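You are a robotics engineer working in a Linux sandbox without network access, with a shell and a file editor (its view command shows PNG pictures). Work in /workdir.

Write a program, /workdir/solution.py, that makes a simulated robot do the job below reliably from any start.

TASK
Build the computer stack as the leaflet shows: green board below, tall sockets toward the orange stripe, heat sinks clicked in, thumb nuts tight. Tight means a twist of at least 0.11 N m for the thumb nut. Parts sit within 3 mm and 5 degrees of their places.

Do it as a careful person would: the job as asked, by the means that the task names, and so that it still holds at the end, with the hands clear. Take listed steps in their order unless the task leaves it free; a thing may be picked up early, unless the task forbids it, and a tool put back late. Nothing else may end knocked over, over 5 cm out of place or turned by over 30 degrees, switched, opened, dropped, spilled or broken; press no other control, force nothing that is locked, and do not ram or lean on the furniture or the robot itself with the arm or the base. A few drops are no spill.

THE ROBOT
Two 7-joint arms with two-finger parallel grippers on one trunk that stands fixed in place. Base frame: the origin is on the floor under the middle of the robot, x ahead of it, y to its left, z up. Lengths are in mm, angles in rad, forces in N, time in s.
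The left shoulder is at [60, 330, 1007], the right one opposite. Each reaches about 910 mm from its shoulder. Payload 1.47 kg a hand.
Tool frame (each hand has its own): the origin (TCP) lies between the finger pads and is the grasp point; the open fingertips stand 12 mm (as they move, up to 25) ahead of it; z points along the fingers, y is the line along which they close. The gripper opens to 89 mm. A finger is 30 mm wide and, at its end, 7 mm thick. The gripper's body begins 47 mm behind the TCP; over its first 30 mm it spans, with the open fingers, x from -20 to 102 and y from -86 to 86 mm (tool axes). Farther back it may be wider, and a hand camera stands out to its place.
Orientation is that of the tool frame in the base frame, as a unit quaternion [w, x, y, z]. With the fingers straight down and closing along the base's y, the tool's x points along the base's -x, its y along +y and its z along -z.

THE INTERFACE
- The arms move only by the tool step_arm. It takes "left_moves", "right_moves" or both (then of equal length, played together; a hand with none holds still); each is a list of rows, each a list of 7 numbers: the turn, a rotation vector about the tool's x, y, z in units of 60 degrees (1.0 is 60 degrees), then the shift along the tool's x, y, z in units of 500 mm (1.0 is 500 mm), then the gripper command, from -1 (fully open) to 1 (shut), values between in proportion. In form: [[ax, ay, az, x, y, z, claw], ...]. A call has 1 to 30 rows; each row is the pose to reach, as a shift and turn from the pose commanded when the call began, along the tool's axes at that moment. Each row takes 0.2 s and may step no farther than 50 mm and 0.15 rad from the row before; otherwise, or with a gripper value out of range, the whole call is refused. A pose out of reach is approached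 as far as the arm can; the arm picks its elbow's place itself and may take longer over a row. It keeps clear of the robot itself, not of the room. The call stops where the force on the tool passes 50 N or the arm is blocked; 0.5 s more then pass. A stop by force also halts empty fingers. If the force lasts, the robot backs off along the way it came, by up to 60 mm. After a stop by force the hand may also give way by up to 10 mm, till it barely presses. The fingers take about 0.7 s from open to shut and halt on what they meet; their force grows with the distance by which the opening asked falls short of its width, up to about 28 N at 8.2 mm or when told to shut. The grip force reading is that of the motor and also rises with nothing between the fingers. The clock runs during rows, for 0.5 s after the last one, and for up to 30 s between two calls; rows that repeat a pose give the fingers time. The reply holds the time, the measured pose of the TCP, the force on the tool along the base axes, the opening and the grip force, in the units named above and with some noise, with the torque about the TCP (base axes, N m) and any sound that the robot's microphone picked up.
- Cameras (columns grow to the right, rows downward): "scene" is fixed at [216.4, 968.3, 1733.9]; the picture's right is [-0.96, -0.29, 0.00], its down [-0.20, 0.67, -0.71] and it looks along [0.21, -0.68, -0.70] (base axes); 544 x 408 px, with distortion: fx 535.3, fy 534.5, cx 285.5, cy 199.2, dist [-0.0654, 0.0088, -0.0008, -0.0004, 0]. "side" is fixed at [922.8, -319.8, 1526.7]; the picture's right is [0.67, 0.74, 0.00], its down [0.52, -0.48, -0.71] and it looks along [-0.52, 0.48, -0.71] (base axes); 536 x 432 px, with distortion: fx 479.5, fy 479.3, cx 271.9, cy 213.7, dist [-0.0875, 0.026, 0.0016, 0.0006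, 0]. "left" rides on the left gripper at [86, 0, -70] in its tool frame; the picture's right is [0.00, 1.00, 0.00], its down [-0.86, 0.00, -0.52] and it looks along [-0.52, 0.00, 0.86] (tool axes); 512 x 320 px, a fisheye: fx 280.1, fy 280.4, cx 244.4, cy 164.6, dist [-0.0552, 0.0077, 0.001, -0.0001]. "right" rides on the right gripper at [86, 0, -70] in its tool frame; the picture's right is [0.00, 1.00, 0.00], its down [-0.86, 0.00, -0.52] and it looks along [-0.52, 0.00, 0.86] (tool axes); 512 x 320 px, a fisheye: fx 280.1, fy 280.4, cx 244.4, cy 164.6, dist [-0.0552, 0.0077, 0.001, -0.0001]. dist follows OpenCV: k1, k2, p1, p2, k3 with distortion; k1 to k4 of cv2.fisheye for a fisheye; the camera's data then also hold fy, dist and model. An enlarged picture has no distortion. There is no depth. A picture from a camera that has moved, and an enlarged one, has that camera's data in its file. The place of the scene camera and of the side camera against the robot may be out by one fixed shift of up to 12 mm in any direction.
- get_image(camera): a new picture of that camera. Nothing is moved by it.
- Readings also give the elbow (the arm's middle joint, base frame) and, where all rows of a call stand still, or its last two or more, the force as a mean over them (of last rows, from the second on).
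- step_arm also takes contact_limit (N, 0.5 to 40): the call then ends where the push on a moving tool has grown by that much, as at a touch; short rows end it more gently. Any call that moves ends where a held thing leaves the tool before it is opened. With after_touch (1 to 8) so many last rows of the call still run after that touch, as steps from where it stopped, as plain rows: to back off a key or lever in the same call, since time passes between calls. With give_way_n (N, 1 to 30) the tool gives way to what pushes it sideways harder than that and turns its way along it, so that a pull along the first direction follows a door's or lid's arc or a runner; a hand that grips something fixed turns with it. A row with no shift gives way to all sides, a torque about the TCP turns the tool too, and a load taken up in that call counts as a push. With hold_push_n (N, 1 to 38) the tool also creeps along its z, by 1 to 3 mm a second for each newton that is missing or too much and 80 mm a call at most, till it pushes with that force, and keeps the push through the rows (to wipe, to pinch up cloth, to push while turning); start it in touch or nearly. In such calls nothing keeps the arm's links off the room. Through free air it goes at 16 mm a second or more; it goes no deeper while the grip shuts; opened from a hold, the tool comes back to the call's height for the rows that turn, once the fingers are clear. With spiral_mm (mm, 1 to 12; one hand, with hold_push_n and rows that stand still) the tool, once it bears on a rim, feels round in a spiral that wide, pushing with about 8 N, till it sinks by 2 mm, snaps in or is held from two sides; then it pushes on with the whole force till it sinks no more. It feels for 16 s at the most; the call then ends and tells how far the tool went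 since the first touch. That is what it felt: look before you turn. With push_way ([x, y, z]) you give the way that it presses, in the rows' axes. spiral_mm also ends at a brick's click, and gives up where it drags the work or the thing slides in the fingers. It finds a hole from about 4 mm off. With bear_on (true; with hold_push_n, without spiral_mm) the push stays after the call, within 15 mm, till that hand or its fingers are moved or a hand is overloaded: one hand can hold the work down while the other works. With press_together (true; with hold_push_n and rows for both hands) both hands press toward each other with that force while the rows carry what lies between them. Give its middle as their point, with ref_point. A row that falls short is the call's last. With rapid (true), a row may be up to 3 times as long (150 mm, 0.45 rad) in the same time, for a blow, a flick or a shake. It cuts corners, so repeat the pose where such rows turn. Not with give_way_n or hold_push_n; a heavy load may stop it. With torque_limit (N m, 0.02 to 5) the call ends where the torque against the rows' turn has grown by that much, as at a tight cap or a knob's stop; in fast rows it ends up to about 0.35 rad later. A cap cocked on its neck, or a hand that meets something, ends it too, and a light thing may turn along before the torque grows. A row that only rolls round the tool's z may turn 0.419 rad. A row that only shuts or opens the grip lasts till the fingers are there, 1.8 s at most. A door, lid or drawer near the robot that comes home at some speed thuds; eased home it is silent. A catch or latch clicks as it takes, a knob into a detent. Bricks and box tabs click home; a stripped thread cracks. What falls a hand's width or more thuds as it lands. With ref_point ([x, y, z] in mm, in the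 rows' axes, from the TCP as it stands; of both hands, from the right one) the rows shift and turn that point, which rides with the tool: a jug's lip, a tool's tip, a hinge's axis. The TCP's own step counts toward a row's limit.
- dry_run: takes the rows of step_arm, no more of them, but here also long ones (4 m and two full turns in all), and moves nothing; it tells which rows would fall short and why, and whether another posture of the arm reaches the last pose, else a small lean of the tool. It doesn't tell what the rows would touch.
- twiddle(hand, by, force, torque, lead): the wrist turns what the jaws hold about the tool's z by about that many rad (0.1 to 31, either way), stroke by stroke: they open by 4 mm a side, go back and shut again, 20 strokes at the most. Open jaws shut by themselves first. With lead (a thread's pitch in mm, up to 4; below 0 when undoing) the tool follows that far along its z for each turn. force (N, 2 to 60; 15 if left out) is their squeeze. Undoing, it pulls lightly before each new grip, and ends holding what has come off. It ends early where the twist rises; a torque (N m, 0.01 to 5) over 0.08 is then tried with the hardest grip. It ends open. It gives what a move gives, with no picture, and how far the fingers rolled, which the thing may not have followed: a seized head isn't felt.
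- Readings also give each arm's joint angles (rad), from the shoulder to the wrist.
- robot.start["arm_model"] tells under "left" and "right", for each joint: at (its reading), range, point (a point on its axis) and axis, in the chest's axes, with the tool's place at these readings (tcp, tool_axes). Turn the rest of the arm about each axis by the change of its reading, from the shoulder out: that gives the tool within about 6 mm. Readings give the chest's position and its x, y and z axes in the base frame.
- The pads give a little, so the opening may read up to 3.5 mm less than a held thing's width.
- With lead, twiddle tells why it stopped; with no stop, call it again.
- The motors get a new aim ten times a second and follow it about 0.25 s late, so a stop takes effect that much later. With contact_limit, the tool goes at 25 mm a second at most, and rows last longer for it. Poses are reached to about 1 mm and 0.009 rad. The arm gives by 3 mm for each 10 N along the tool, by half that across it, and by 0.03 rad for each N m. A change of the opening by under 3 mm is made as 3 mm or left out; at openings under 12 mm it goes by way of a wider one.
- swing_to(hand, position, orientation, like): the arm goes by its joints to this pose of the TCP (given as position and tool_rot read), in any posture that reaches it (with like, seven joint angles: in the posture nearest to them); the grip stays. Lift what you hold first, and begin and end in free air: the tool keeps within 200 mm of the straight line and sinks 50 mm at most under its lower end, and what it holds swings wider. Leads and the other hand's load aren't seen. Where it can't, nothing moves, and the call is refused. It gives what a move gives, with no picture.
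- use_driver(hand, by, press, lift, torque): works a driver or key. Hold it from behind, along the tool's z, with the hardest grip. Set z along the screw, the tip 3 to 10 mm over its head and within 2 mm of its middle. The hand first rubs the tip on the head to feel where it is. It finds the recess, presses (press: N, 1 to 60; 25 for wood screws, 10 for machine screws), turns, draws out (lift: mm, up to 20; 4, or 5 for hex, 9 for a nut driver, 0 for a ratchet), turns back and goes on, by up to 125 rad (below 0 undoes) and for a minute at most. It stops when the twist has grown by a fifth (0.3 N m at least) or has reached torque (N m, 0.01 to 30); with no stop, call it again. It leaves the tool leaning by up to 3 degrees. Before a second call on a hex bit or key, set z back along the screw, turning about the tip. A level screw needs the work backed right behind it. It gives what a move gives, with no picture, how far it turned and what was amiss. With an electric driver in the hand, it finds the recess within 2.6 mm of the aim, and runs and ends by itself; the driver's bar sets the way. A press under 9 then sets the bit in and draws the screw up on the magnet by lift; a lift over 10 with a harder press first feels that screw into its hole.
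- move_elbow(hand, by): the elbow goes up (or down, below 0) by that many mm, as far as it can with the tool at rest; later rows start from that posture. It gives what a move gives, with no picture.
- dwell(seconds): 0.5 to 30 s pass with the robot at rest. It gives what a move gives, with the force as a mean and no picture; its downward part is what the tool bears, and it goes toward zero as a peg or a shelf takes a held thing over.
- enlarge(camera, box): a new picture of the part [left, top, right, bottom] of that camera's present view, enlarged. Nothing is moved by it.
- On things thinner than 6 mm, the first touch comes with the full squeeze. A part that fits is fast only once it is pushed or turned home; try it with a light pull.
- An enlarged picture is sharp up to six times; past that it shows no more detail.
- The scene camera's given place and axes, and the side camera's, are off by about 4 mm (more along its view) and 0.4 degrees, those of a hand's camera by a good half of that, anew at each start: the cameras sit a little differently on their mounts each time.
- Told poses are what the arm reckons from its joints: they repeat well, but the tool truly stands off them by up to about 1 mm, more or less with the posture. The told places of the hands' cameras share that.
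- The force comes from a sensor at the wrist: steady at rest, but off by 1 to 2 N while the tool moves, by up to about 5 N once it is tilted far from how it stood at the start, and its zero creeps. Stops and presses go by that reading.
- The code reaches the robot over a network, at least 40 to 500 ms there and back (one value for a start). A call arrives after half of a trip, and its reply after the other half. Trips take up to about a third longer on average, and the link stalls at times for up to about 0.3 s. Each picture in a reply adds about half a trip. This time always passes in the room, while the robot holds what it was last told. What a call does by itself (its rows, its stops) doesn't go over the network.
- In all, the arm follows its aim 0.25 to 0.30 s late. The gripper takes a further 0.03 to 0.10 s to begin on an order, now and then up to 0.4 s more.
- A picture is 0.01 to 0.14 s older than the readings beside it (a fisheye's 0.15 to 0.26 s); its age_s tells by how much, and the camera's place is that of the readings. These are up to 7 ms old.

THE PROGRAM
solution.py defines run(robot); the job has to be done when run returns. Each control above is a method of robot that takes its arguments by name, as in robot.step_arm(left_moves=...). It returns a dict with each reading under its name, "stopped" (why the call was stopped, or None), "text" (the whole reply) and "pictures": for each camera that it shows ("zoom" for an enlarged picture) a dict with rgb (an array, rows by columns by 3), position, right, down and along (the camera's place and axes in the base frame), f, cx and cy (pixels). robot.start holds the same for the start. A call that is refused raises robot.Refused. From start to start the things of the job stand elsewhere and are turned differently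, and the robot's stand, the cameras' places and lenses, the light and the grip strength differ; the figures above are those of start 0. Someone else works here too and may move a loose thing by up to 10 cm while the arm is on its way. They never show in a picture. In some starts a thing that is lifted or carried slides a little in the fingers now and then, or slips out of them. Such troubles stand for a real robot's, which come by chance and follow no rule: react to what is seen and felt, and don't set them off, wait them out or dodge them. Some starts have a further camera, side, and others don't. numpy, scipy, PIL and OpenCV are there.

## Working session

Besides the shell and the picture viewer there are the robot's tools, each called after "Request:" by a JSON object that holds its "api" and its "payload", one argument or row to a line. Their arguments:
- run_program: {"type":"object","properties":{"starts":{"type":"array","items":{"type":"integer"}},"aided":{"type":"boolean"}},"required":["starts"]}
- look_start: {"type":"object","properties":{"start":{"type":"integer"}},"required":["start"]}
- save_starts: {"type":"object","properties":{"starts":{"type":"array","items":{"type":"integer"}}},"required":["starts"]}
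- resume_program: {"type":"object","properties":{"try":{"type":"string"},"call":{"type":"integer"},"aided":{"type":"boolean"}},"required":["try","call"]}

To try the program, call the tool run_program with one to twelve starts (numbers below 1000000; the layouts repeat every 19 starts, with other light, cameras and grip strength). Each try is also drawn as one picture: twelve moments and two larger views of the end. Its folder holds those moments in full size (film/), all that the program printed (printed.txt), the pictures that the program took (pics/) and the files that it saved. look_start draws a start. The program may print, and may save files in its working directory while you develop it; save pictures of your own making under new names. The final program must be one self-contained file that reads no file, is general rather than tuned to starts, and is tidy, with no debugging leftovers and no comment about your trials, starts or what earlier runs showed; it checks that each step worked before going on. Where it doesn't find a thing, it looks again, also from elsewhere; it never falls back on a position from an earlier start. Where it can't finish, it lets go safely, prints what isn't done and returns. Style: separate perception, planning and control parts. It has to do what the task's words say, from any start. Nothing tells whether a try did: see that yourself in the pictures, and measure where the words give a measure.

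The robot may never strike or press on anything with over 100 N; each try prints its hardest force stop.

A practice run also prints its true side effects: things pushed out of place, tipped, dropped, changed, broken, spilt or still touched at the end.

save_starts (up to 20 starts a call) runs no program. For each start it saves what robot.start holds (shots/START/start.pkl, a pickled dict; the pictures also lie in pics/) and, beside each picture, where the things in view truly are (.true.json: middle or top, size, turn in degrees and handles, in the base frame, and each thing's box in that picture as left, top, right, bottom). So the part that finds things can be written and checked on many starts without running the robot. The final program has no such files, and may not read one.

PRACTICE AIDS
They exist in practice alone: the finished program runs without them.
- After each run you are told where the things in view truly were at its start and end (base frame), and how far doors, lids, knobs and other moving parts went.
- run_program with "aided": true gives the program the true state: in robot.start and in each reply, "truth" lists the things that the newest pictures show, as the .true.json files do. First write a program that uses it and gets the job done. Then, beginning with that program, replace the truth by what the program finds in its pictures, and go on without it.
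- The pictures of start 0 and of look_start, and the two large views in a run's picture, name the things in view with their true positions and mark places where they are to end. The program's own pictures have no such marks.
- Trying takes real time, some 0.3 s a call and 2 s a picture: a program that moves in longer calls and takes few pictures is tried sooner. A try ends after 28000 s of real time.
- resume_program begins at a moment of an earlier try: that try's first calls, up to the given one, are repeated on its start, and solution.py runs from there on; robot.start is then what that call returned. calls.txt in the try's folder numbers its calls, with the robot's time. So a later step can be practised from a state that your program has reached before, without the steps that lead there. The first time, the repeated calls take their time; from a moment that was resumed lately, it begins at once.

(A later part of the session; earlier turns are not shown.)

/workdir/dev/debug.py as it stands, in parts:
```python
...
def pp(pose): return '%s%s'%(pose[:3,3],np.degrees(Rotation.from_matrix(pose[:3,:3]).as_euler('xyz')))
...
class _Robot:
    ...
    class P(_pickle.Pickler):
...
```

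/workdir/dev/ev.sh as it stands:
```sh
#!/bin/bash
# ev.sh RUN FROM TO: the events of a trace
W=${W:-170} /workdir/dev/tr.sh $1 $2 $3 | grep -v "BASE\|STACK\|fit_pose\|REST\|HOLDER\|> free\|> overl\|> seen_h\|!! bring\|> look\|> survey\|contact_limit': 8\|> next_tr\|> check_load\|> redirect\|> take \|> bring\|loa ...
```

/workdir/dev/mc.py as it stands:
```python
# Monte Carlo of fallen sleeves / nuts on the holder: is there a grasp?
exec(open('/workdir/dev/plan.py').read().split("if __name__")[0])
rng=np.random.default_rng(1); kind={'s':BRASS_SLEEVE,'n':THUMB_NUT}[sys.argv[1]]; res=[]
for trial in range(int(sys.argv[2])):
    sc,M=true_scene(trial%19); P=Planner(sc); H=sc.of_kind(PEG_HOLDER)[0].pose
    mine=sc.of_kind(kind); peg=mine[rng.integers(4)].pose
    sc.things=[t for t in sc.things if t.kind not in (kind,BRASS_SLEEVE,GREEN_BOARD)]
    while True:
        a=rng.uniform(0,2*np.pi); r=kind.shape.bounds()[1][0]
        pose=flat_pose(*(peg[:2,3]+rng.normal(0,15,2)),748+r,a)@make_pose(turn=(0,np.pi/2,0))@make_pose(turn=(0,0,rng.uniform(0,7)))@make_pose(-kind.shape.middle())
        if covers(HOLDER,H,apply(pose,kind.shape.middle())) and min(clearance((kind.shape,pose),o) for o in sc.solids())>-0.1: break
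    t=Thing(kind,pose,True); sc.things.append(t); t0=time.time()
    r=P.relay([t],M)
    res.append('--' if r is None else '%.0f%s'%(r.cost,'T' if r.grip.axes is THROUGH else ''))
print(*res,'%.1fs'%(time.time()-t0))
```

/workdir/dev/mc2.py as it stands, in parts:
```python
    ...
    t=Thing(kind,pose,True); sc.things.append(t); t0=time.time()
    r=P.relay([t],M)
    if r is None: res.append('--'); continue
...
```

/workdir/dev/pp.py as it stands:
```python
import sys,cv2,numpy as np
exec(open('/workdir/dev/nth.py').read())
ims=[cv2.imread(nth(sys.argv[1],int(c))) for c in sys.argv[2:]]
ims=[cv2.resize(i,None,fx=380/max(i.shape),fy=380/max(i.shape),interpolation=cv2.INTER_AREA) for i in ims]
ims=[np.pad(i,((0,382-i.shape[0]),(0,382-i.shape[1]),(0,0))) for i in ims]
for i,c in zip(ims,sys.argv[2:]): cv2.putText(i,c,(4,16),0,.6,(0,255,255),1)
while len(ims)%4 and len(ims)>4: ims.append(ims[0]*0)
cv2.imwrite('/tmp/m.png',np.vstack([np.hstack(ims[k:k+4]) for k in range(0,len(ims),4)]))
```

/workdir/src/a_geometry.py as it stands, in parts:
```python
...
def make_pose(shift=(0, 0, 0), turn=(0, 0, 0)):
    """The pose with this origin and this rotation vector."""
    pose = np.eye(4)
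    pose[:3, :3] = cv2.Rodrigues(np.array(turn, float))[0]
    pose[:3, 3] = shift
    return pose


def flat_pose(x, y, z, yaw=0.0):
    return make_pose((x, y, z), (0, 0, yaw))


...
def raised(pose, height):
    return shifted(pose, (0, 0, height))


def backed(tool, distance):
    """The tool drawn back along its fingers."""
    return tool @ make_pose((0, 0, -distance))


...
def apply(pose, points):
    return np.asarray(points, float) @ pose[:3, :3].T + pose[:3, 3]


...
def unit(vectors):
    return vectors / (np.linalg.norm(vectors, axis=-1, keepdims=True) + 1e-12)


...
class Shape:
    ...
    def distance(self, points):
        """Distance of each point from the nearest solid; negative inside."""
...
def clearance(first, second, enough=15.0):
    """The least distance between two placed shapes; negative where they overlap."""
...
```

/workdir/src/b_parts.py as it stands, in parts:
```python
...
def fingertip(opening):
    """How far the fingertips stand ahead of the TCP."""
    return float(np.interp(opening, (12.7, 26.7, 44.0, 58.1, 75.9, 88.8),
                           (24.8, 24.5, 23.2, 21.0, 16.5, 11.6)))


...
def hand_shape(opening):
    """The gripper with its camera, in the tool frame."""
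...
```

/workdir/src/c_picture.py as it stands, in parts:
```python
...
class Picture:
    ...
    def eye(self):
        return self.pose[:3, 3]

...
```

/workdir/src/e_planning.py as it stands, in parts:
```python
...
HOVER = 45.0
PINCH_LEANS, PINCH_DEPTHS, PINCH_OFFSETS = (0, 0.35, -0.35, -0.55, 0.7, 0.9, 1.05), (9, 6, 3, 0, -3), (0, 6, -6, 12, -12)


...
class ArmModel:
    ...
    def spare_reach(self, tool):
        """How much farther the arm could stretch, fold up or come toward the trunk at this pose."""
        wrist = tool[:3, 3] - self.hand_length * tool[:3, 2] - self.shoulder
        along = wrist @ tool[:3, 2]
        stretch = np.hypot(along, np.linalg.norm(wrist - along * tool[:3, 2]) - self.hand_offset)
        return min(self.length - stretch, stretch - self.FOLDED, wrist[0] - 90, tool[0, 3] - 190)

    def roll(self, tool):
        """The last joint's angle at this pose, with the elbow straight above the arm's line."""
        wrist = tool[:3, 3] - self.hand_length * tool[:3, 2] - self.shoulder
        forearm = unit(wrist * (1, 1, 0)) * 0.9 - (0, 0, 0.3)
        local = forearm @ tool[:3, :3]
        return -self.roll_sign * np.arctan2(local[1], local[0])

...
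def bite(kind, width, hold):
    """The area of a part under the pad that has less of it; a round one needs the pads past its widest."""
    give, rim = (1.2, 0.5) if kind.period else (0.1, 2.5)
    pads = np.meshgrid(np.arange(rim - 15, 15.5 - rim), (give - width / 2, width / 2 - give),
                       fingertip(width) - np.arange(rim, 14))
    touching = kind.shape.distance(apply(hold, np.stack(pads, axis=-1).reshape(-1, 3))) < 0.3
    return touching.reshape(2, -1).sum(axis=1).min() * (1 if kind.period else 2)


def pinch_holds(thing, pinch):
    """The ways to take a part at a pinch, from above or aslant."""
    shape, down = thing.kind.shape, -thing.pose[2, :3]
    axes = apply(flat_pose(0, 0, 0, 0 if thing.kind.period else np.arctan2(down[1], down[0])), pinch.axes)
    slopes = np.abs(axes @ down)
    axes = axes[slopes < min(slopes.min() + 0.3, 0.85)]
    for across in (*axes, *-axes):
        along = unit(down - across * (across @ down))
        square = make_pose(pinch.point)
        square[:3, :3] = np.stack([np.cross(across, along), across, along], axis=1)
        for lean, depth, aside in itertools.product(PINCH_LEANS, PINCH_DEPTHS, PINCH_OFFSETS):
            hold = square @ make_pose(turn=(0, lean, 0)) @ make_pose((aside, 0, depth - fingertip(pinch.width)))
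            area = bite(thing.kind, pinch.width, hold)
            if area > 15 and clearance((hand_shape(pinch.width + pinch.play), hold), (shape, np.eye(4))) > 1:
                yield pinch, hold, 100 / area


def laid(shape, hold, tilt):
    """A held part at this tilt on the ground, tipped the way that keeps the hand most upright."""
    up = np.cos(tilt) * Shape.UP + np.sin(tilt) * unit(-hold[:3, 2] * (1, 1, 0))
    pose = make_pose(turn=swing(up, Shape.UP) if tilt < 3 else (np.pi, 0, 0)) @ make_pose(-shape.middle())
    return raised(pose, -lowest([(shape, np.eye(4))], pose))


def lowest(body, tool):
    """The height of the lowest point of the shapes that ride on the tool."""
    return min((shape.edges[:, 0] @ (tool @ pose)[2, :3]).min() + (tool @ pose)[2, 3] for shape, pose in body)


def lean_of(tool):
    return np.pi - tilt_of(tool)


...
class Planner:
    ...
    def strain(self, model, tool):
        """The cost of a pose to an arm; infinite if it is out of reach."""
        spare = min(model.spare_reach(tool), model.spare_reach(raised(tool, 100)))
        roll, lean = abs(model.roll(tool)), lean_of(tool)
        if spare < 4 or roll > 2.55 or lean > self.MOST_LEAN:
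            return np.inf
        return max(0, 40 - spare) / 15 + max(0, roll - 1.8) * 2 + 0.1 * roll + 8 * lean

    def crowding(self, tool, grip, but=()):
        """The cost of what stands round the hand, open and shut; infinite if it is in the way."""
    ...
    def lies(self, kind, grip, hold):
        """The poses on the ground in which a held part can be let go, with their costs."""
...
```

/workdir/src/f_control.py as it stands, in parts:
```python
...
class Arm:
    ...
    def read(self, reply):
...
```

```bash
cd /workdir; python3 - <<'E'
def sub(f,a,b):
    s=open(f).read(); assert s.count(a)>=1,(f,a); open(f,'w').write(s.replace(a,b,1))
sub('src/e_planning.py','''PINCH_LEANS, PINCH_DEPTHS, PINCH_OFFSETS = (0, 0.35, -0.35, -0.55, 0.7, 0.9, 1.05), (9, 6, 3, 0, -3), (0, 6, -6, 12, -12)
''','''PINCH_LEANS = (0, 0.35, -0.35, -0.55, 0.7, 0.9, 1.05)
PINCH_DEPTHS, PINCH_OFFSETS = (9, 3, -2), (0, 3, -3, 6, -6, 9, -9, 12, -12)
''')
s=open('src/e_planning.py').read()
a=s.index('def pinch_holds'); b=s.index('def laid')
s=s[:a]+'''def pinch_holds(thing, pinch):
    """The ways to take a part at a pinch, from above or aslant; one of the depths just clears its ground."""
    kind, down = thing.kind, -thing.pose[2, :3]
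    hand, ground = hand_shape(pinch.width + pinch.play), lowest([thing.solid], np.eye(4))
    axes = apply(flat_pose(0, 0, 0, 0 if kind.period else np.arctan2(down[1], down[0])), pinch.axes)
    slopes = np.abs(axes @ down)
    axes = axes[slopes < min(slopes.min() + 0.1, 0.85)]
    for across, lean, aside in itertools.product((*axes, *-axes), PINCH_LEANS, PINCH_OFFSETS):
        along = unit(down - across * (across @ down))
        square = make_pose(pinch.point)
        square[:3, :3] = np.stack([np.cross(across, along), across, along], axis=1)
        touch = square @ make_pose(turn=(0, lean, 0)) @ make_pose((aside, 0, -fingertip(pinch.width)))
        deepest = (lowest([(hand, touch)], thing.pose) - ground - 1.6) / (touch[:3, 2] @ down)
        for depth in (*PINCH_DEPTHS, deepest)[:None if -8 < deepest < 9 else -1]:
            hold = backed(touch, -depth)
            area = bite(kind, pinch.width, hold)
            if area > 15 and clearance((hand, hold), (kind.shape, np.eye(4))) > 1:
                yield pinch, hold, 100 / area


'''+s[b:]
s=s.replace("slopes.min() + 0.1","slopes.min() + 0.3")
open('src/e_planning.py','w').write(s)
E
grep -n "def backed" -A3 src/a_geometry.py; (python3 dev/mc2.py s 14; python3 dev/mc.py s 20) & (python3 dev/mc2.py n 14; python3 dev/mc.py n 20) > /tmp/o2; wait; cat /tmp/o2
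```

```text
43:def backed(tool, distance):
44-    """The tool drawn back along its fingers."""
45-    return tool @ make_pose((0, 0, -distance))
46-
s 18/32>0(58) 18/32>180(58) 21/32>180(58) 21/32>180(58) 21/52>180(38) 22/32>180(58) 20/52>0(38) 42/0>90(0) 18/32>180(58) 18/32>180(58) 42/0>90(0) 21/32>0(58) 20/32>0(58) 18/32>180(58) 4.0s
44T 21 19 44T 18 20 21 -- 21 43 43 43 20 44T 19 20 19 19 19 17 4.2s
n 44T/0>90(0) 21/32>0(58) 19/32>0(58) 22/32>0(58) 43/0>90(0) 43/0>90(0) 17/52>0(38) 42/0>90(0) 17/52>0(38) 19/52>0(38) 43/0>90(0) 20/32>0(58) 19/32>0(58) 43/0>90(0) 3.2s
19 18 20 19 18 19 42 17 18 19 22 17 20 19 44T 18 19 21 17 19 2.5s
```

```bash
cd /workdir; sed -e 's/^    r=P.relay(\[t\],M)/    r=P.relay([t],M); DBG(P,t,M,r,trial)/' dev/mc2.py > /tmp/b.py; cat > /tmp/a.py <<'E'
import collections
def DBG(P,th,ms,r,trial):
    if r is not None and r.cost<40: return
    kind=th.kind; print(trial,pp(th.pose),th.pose[:3,2].round(2),pp(P.scene.base))
    c=collections.defaultdict(collections.Counter)
    for pinch in kind.pinches[:-1]:
        for g,h,cost in pinch_holds(th,pinch):
            tool=th.pose@h; l=[x for x in P.lies(kind,g,h) if x[1]<39]
            if not l: continue
            k=round(np.degrees(lean_of(tool))); c[k]['lie']+=1
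            if min(P.strain(m,tool) for m in ms)<np.inf:
                c[k]['reach']+=1; c[k]['free']+=int(P.crowding(tool,g,[th])<np.inf)
            else: c[k]['why']=[(round(min(m.spare_reach(tool),m.spare_reach(raised(tool,100)))),round(m.roll(tool),1)) for m in ms]
    print('   ',{k:dict(v) for k,v in c.items()})
exec(open('/tmp/b.py').read())
E
python3 /tmp/a.py n 14 | sed 's/np.float64//g'
```

```text
0 [484.78 142.89 749.3 ] [ 90.   -74.12  61.97] [ 0.88 -0.47  0.  ] [432. 106. 740.] [  0.   0. 138.]
    {42: {'lie': 2, 'why': [(30, (2.9)), (-44, (-2.0))], 'reach': 1, 'free': 0}, 53: {'lie': 34, 'why': [(-12, (2.9)), (-56, (-2.0))], 'reach': 17, 'free': 0}, 61: {'lie': 36, 'why': [(-39, (-3.0)), (-7, (-2.4))], 'reach': 5, 'free': 0}, 40: {'lie': 1, 'reach': 1, 'free': 0}, 52: {'lie': 19, 'why': [(-8, (3.1)), (-17, (-2.2))]}, 60: {'lie': 19, 'why': [(-39, (3.1)), (-35, (-2.2))]}, 35: {'lie': 30, 'reach': 30, 'free': 0}, 32: {'lie': 17, 'reach': 17, 'free': 0}}
4 [ 564.88 -112.71  749.3 ] [-90.    -5.15 -94.84] [ 1.   -0.08  0.  ] [601. -10. 740.] [  0.   0. 128.]
    {42: {'lie': 2, 'why': [(-166, (-2.5)), (-10, (-2.9))]}, 53: {'lie': 34, 'why': [(-197, (-2.5)), (-55, (-2.9))]}, 61: {'lie': 36, 'why': [(-220, (-2.4)), (-88, (-2.9))]}, 40: {'lie': 1, 'why': [(-136, (-2.7)), (-30, (-2.8))]}, 52: {'lie': 19, 'why': [(-173, (-2.6)), (-70, (-2.8))]}, 60: {'lie': 19, 'why': [(-201, (-2.6)), (-100, (-2.7))]}, 35: {'lie': 30, 'why': [(-74, (0.3)), (-24, (0.5))], 'reach': 15, 'free': 0}, 32: {'lie': 17, 'reach': 16, 'free': 0, 'why': [(-105, (0.5)), (2, (0.4))]}}
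5 [384.81 103.88 749.3 ] [-90.    54.98 163.53] [-0.28 -0.96  0.  ] [427.  32. 740.] [ 0.  0. 26.]
    {42: {'lie': 2, 'reach': 2, 'free': 0}, 53: {'lie': 34, 'reach': 34, 'free': 0}, 61: {'lie': 36, 'reach': 36, 'free': 0}, 40: {'lie': 1, 'reach': 1, 'free': 0}, 52: {'lie': 19, 'reach': 19, 'free': 0}, 60: {'lie': 19, 'reach': 19, 'free': 0}, 35: {'lie': 30, 'reach': 30, 'free': 0}, 32: {'lie': 17, 'reach': 17, 'free': 0}}
7 [545.28  85.33 749.3 ] [ 90.   -13.4  119.35] [0.87 0.49 0.  ] [433.  99. 740.] [  0.   0. -40.]
    {42: {'lie': 2, 'why': [(-7, (-2.3)), (-128, (3.1))]}, 53: {'lie': 34, 'why': [(-30, (-2.2)), (-172, (-3.1))]}, 61: {'lie': 36, 'why': [(-48, (-2.2)), (-205, (-3.1))]}, 40: {'lie': 1, 'reach': 1, 'free': 0}, 52: {'lie': 19, 'reach': 17, 'free': 0, 'why': [(2, (-2.4)), (-179, (-3.0))]}, 60: {'lie': 19, 'why': [(-23, (-2.4)), (-209, (-3.0))]}, 35: {'lie': 30, 'reach': 30, 'free': 0}, 32: {'lie': 17, 'reach': 17, 'free': 0}}
10 [442.42  48.04 749.3 ] [-90.   -19.23 -59.08] [0.86 0.51 0.  ] [535.  43. 740.] [   0.    0. -128.]
    {42: {'lie': 2, 'reach': 2, 'free': 0}, 53: {'lie': 34, 'reach': 34, 'free': 0}, 61: {'lie': 36, 'reach': 36, 'free': 0}, 40: {'lie': 1, 'reach': 1, 'free': 0}, 52: {'lie': 19, 'reach': 19, 'free': 0}, 60: {'lie': 19, 'reach': 19, 'free': 0}, 35: {'lie': 30, 'reach': 30, 'free': 0}, 32: {'lie': 17, 'reach': 17, 'free': 0}}
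13 [527.6  128.71 749.3 ] [ 90.    38.82 -78.66] [-0.98 -0.2   0.  ] [430.  59. 740.] [   0.    0. -134.]
    {42: {'lie': 2, 'reach': 2, 'free': 0}, 53: {'lie': 34, 'reach': 34, 'free': 0}, 61: {'lie': 36, 'reach': 36, 'free': 0}, 40: {'lie': 1, 'reach': 1, 'free': 0}, 52: {'lie': 19, 'reach': 19, 'free': 0}, 60: {'lie': 19, 'reach': 19, 'free': 0}, 35: {'lie': 30, 'reach': 30, 'free': 0}, 32: {'lie': 17, 'reach': 17, 'free': 0}}
n 44T/0>90(0) 21/32>0(58) 19/32>0(58) 22/32>0(58) 43/0>90(0) 43/0>90(0) 17/52>0(38) 42/0>90(0) 17/52>0(38) 19/52>0(38) 43/0>90(0) 20/32>0(58) 19/32>0(58) 43/0>90(0) 4.7s
```

```bash
cd /workdir; python3 - <<'E'
def sub(f,a,b):
    s=open(f).read(); assert s.count(a)>=1,(f,a); open(f,'w').write(s.replace(a,b,1))
sub('src/e_planning.py','''    touching = kind.shape.distance(apply(hold, np.stack(pads, axis=-1).reshape(-1, 3))) < 0.3
    return touching.reshape(2, -1).sum(axis=1).min() * (1 if kind.period else 2)
''','''    gaps = kind.shape.distance(apply(hold, np.stack(pads, axis=-1).reshape(-1, 3)))
    return np.exp(-np.maximum(gaps, 0) / 0.3).reshape(2, -1).sum(axis=1).min()
''')
sub('src/e_planning.py','if area > 15 and','if area > 2 and')
sub('src/e_planning.py','yield pinch, hold, 100 / area','yield pinch, hold, 120 / area')
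E
(python3 dev/mc2.py s 14; python3 dev/mc.py s 20;  python3 dev/mc2.py B 8) & (python3 dev/mc2.py n 14; python3 dev/mc.py n 20; python3 dev/mc2.py N 8; python3 dev/mc2.py h 8; python3 dev/mc2.py H 8) > /tmp/o2; wait; cat /tmp/o2;  W=140 dev/tr.sh 032_start25 379 409 | grep "match BOARD" | head; W=140 dev/ev.sh 032_start27 785 830 | head; python3 dev/pp.py 032_start25 360 379; cp /tmp/m.png /tmp/m1.png;  python3 dev/pp.py 032_start27 731 740; python3 -c "
import cv2,numpy as np
cv2.imwrite('/tmp/m.png',np.hstack([cv2.imread('/tmp/m1.png'),cv2.imread('/tmp/m.png')]))"
```

```text
s 24/32>0(58) 24/32>180(58) 27/32>180(58) 27/32>180(58) 26/52>180(38) 27/32>180(58) 26/52>0(38) 43/0>90(0) 24/32>180(58) 24/32>180(58) 43/0>90(0) 26/32>0(58) 26/32>0(58) 24/32>180(58) 4.4s
45T 27 25 45T 23 22 27 -- 27 44 44 44 26 45T 24 26 25 25 24 19 4.3s
B 58/52>74(54) 57/52>74(54) 56/60>74(45) 55/52>74(54) 55/52>74(54) 56/52>74(54) 66/52>74(54) 91/0>180(0) 4.6s
n 45T/0>90(0) 24/52>0(38) 25/32>0(58) 27/32>0(58) 45T/0>90(0) 45T/0>90(0) 21/52>0(38) 45T/0>90(0) 21/52>0(38) 22/52>0(38) 45T/0>90(0) 26/32>0(58) 26/32>0(58) 45T/0>90(0) 3.1s
23 21 24 22 22 24 45 22 22 23 26 21 23 22 44 22 22 24 22 23 2.6s
N 59/32>90(58) 59/32>90(58) 59/32>90(58) 59/32>90(58) 59/32>90(58) 59/32>90(58) 59/32>90(58) 59/32>90(58) 10.2s
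h 18/32>0(58) 16/32>0(58) 17/32>0(58) 17/32>0(58) 15/32>0(58) 41/0>90(0) 62/40>90(40) 16/32>0(58) 3.6s
H 57/32>90(58) 55/32>90(58) 57/32>90(58) 56/32>90(58) 56/52>90(38) 56/32>90(58) -- 57/32>90(58) 4.3s
 394 570.0 match BOARD 0.36 [575.24 91.55 740.52][-0.01 -0.01 120.61] d [-0.74 28.88 -0.] 3.4s
 406 582.0 match BOARD 0.91 [571.09 96.92 740.52][0.03 0.02 120.59] d [-5.06 12.95 -0.] 1.1s
 785 1638.8 < survey board [357. 248. 741.]; peg ho [366. -70. 741.]
 785 1638.8 > find_stray thumb nut 
 795 1656.4 stray thumb nut [348.4 -56.9 755.72] [387.53 -51.02 753.32][-72.64 3.14 -83.49] 1.3s
 795 1656.4 < next_transfer L cost 12.3 tip (0, 0, 20) at [408.32 -49.01 781.69][180. 20.05 5.53] -> 
 803 1676.3 l step 5 {'contact_limit': 5} [408.4 -49. 781.4] F [-0.3 -0.1 0.7] Tz -0.03 w 24.4 q 0.7 0.6 0.1/0.7 e1223 
 808 1683.0 > put_down
 808 1683.0 < redirect L cost 10.9 tip (0, 0, 0) at [408.8 -49.4 797.2][-179.92 20.52 5.61] -> [486.74 99.71 769.19][178.82 -52.09 -92.26]
 815 1699.9 l step 15 {'contact_limit': 3} [486.6 99.4 779.3] F [0.3 0.3 0.1] Tz -0.05 w 18.3 q 0.0 0.5 0.2/-2.5 e1248 
 816 1703.3 l step 16 {'contact_limit': 2.5} [487.5 99.8 769.5] F [0.1 0.3 0.6] Tz -0.04 w 18.3 q 0.0 0.5 0.2/-2.5 e1243 stopped in row 13 (
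 827 1716.9 match NUT 0.96 [485.89 78.65 740.72][0.01 -0.01 0.] d [-1.67 3.31 -0.] 0.0s
```

View /tmp/m.png

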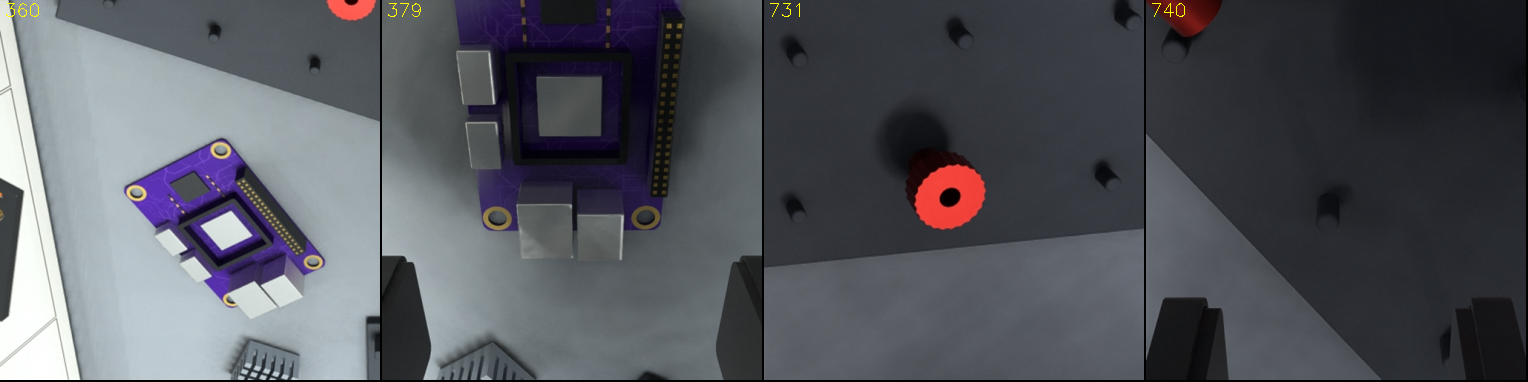

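```bash
cd /workdir; sed -n 40,92p src/a_geometry.py; cat > dev/lint.py <<'E'
import ast,re,sys,collections,glob
src=''.join(open(f).read() for f in sorted(glob.glob('/workdir/src/*.py'))); tree=ast.parse(src)
uses=collections.Counter(n.id for n in ast.walk(tree) if isinstance(n,ast.Name) and isinstance(n.ctx,ast.Load))
uses+=collections.Counter(n.attr for n in ast.walk(tree) if isinstance(n,ast.Attribute) and isinstance(n.ctx,ast.Load))
for n in ast.walk(tree):
    if isinstance(n,(ast.FunctionDef,ast.ClassDef)) and not uses[n.name] and not n.name.startswith('__'): print('unused def',n.name)
    if isinstance(n,ast.Name) and isinstance(n.ctx,ast.Store) and not uses[n.id] and n.id!='_': print('unused name',n.id,n.lineno)
    if isinstance(n,ast.Attribute) and isinstance(n.ctx,ast.Store) and not uses[n.attr]: print('unused attr',n.attr)
    if isinstance(n,(ast.Import,ast.ImportFrom)):
        for a in n.names:
            if not uses[a.asname or a.name]: print('unused import',a.name)
    if isinstance(n,ast.FunctionDef):
        loads={m.id for m in ast.walk(n) if isinstance(m,ast.Name) and isinstance(m.ctx,ast.Load)}
        for m in ast.walk(n):
            if isinstance(m,ast.Name) and isinstance(m.ctx,ast.Store) and m.id not in loads and m.id!='_': print('unused local',n.name,m.id)
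        for a in n.args.args:
            if a.arg not in loads and a.arg!='self': print('unused arg',n.name,a.arg)
import builtins
defined={n.id for n in ast.walk(tree) if isinstance(n,ast.Name) and isinstance(n.ctx,ast.Store)}|{n.name for n in ast.walk(tree) if isinstance(n,(ast.FunctionDef,ast.ClassDef,ast.ExceptHandler))}|{n.arg for n in ast.walk(tree) if isinstance(n,ast.arg)}|{a.asname or a.name for n in ast.walk(tree) if isinstance(n,(ast.Import,ast.ImportFrom)) for a in n.names}|set(dir(builtins))
print('undefined',{n.id for n in ast.walk(tree) if isinstance(n,ast.Name)}-defined)
L=int(sys.argv[1]) if len(sys.argv)>1 else 110
for f in sorted(glob.glob('/workdir/src/*.py')):
    for i,l in enumerate(open(f),1):
        if len(l.rstrip('\n'))>L: print(f[13:],i,len(l)-1)
print(len(src.splitlines()),'lines')
E
python3 dev/lint.py; grep -oh "'heard': '[a-z, ]*'" runs/0[23]*/trace.txt | tr -d "'" | sed 's/heard: //' | tr ',' '\n' | sort | uniq -c
```

```text
    return shifted(pose, (0, 0, height))


def backed(tool, distance):
    """The tool drawn back along its fingers."""
    return tool @ make_pose((0, 0, -distance))


def turned(pose, turn):
    """The pose turned where it stands, about the base axes."""
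    result = make_pose(turn=turn) @ pose
    result[:3, 3] = pose[:3, 3]
    return result


def inverse(pose):
    result = np.eye(4)
    result[:3, :3] = pose[:3, :3].T
    result[:3, 3] = -pose[:3, :3].T @ pose[:3, 3]
    return result


def apply(pose, points):
    return np.asarray(points, float) @ pose[:3, :3].T + pose[:3, 3]


def turn_of(pose):
    return Rotation.from_matrix(pose[:3, :3]).as_rotvec()


def yaw_of(pose):
    return np.arctan2(pose[1, 0], pose[0, 0])


def tilt_of(pose):
    return np.arccos(np.clip(pose[2, 2], -1, 1))


def swing(start, end):
    """The shortest turn, as a rotation vector, that takes one direction to another."""
    axis = np.cross(start, end)
    return unit(axis) * np.arctan2(np.linalg.norm(axis), np.dot(start, end))


def wrap(angle):
    return (angle + np.pi) % (2 * np.pi) - np.pi


def unit(vectors):
    return vectors / (np.linalg.norm(vectors, axis=-1, keepdims=True) + 1e-12)


def gap(a, b):
unused def run
unused attr roll_limit
undefined set()
d_scene.py 230 112
d_scene.py 231 121
d_stray.py 123 111
e_planning.py 177 112
e_planning.py 193 112
e_planning.py 240 121
e_planning.py 252 120
e_planning.py 254 121
e_planning.py 265 116
e_planning.py 268 119
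e_planning.py 275 112
e_planning.py 308 115
e_planning.py 327 114
e_planning.py 331 115
2313 lines
      3  thud
     70 snap
     27 thud
```

```bash
cd /workdir; cat dev/build.sh; python3 dev/lint.py; wc -l src/*.py
```

```text
#!/bin/sh
# build.sh [final]
cd /workdir
if [ "$1" = final ]; then cat src/*.py > solution.py; else cat src/*.py dev/debug.py $1 > solution.py; fi
python3 -c "compile(open('solution.py').read(),'s','exec')"
unused def run
unused attr roll_limit
undefined set()
d_scene.py 230 112
d_scene.py 231 121
d_stray.py 123 111
e_planning.py 177 112
e_planning.py 193 112
e_planning.py 240 121
e_planning.py 252 120
e_planning.py 254 121
e_planning.py 265 116
e_planning.py 268 119
e_planning.py 275 112
e_planning.py 308 115
e_planning.py 327 114
e_planning.py 331 115
2313 lines
   274 src/a_geometry.py
   284 src/b_parts.py
   215 src/c_picture.py
   124 src/d_finding.py
   277 src/d_scene.py
   141 src/d_stray.py
   344 src/e_planning.py
   156 src/f_control.py
   498 src/g_job.py
  2313 total
```

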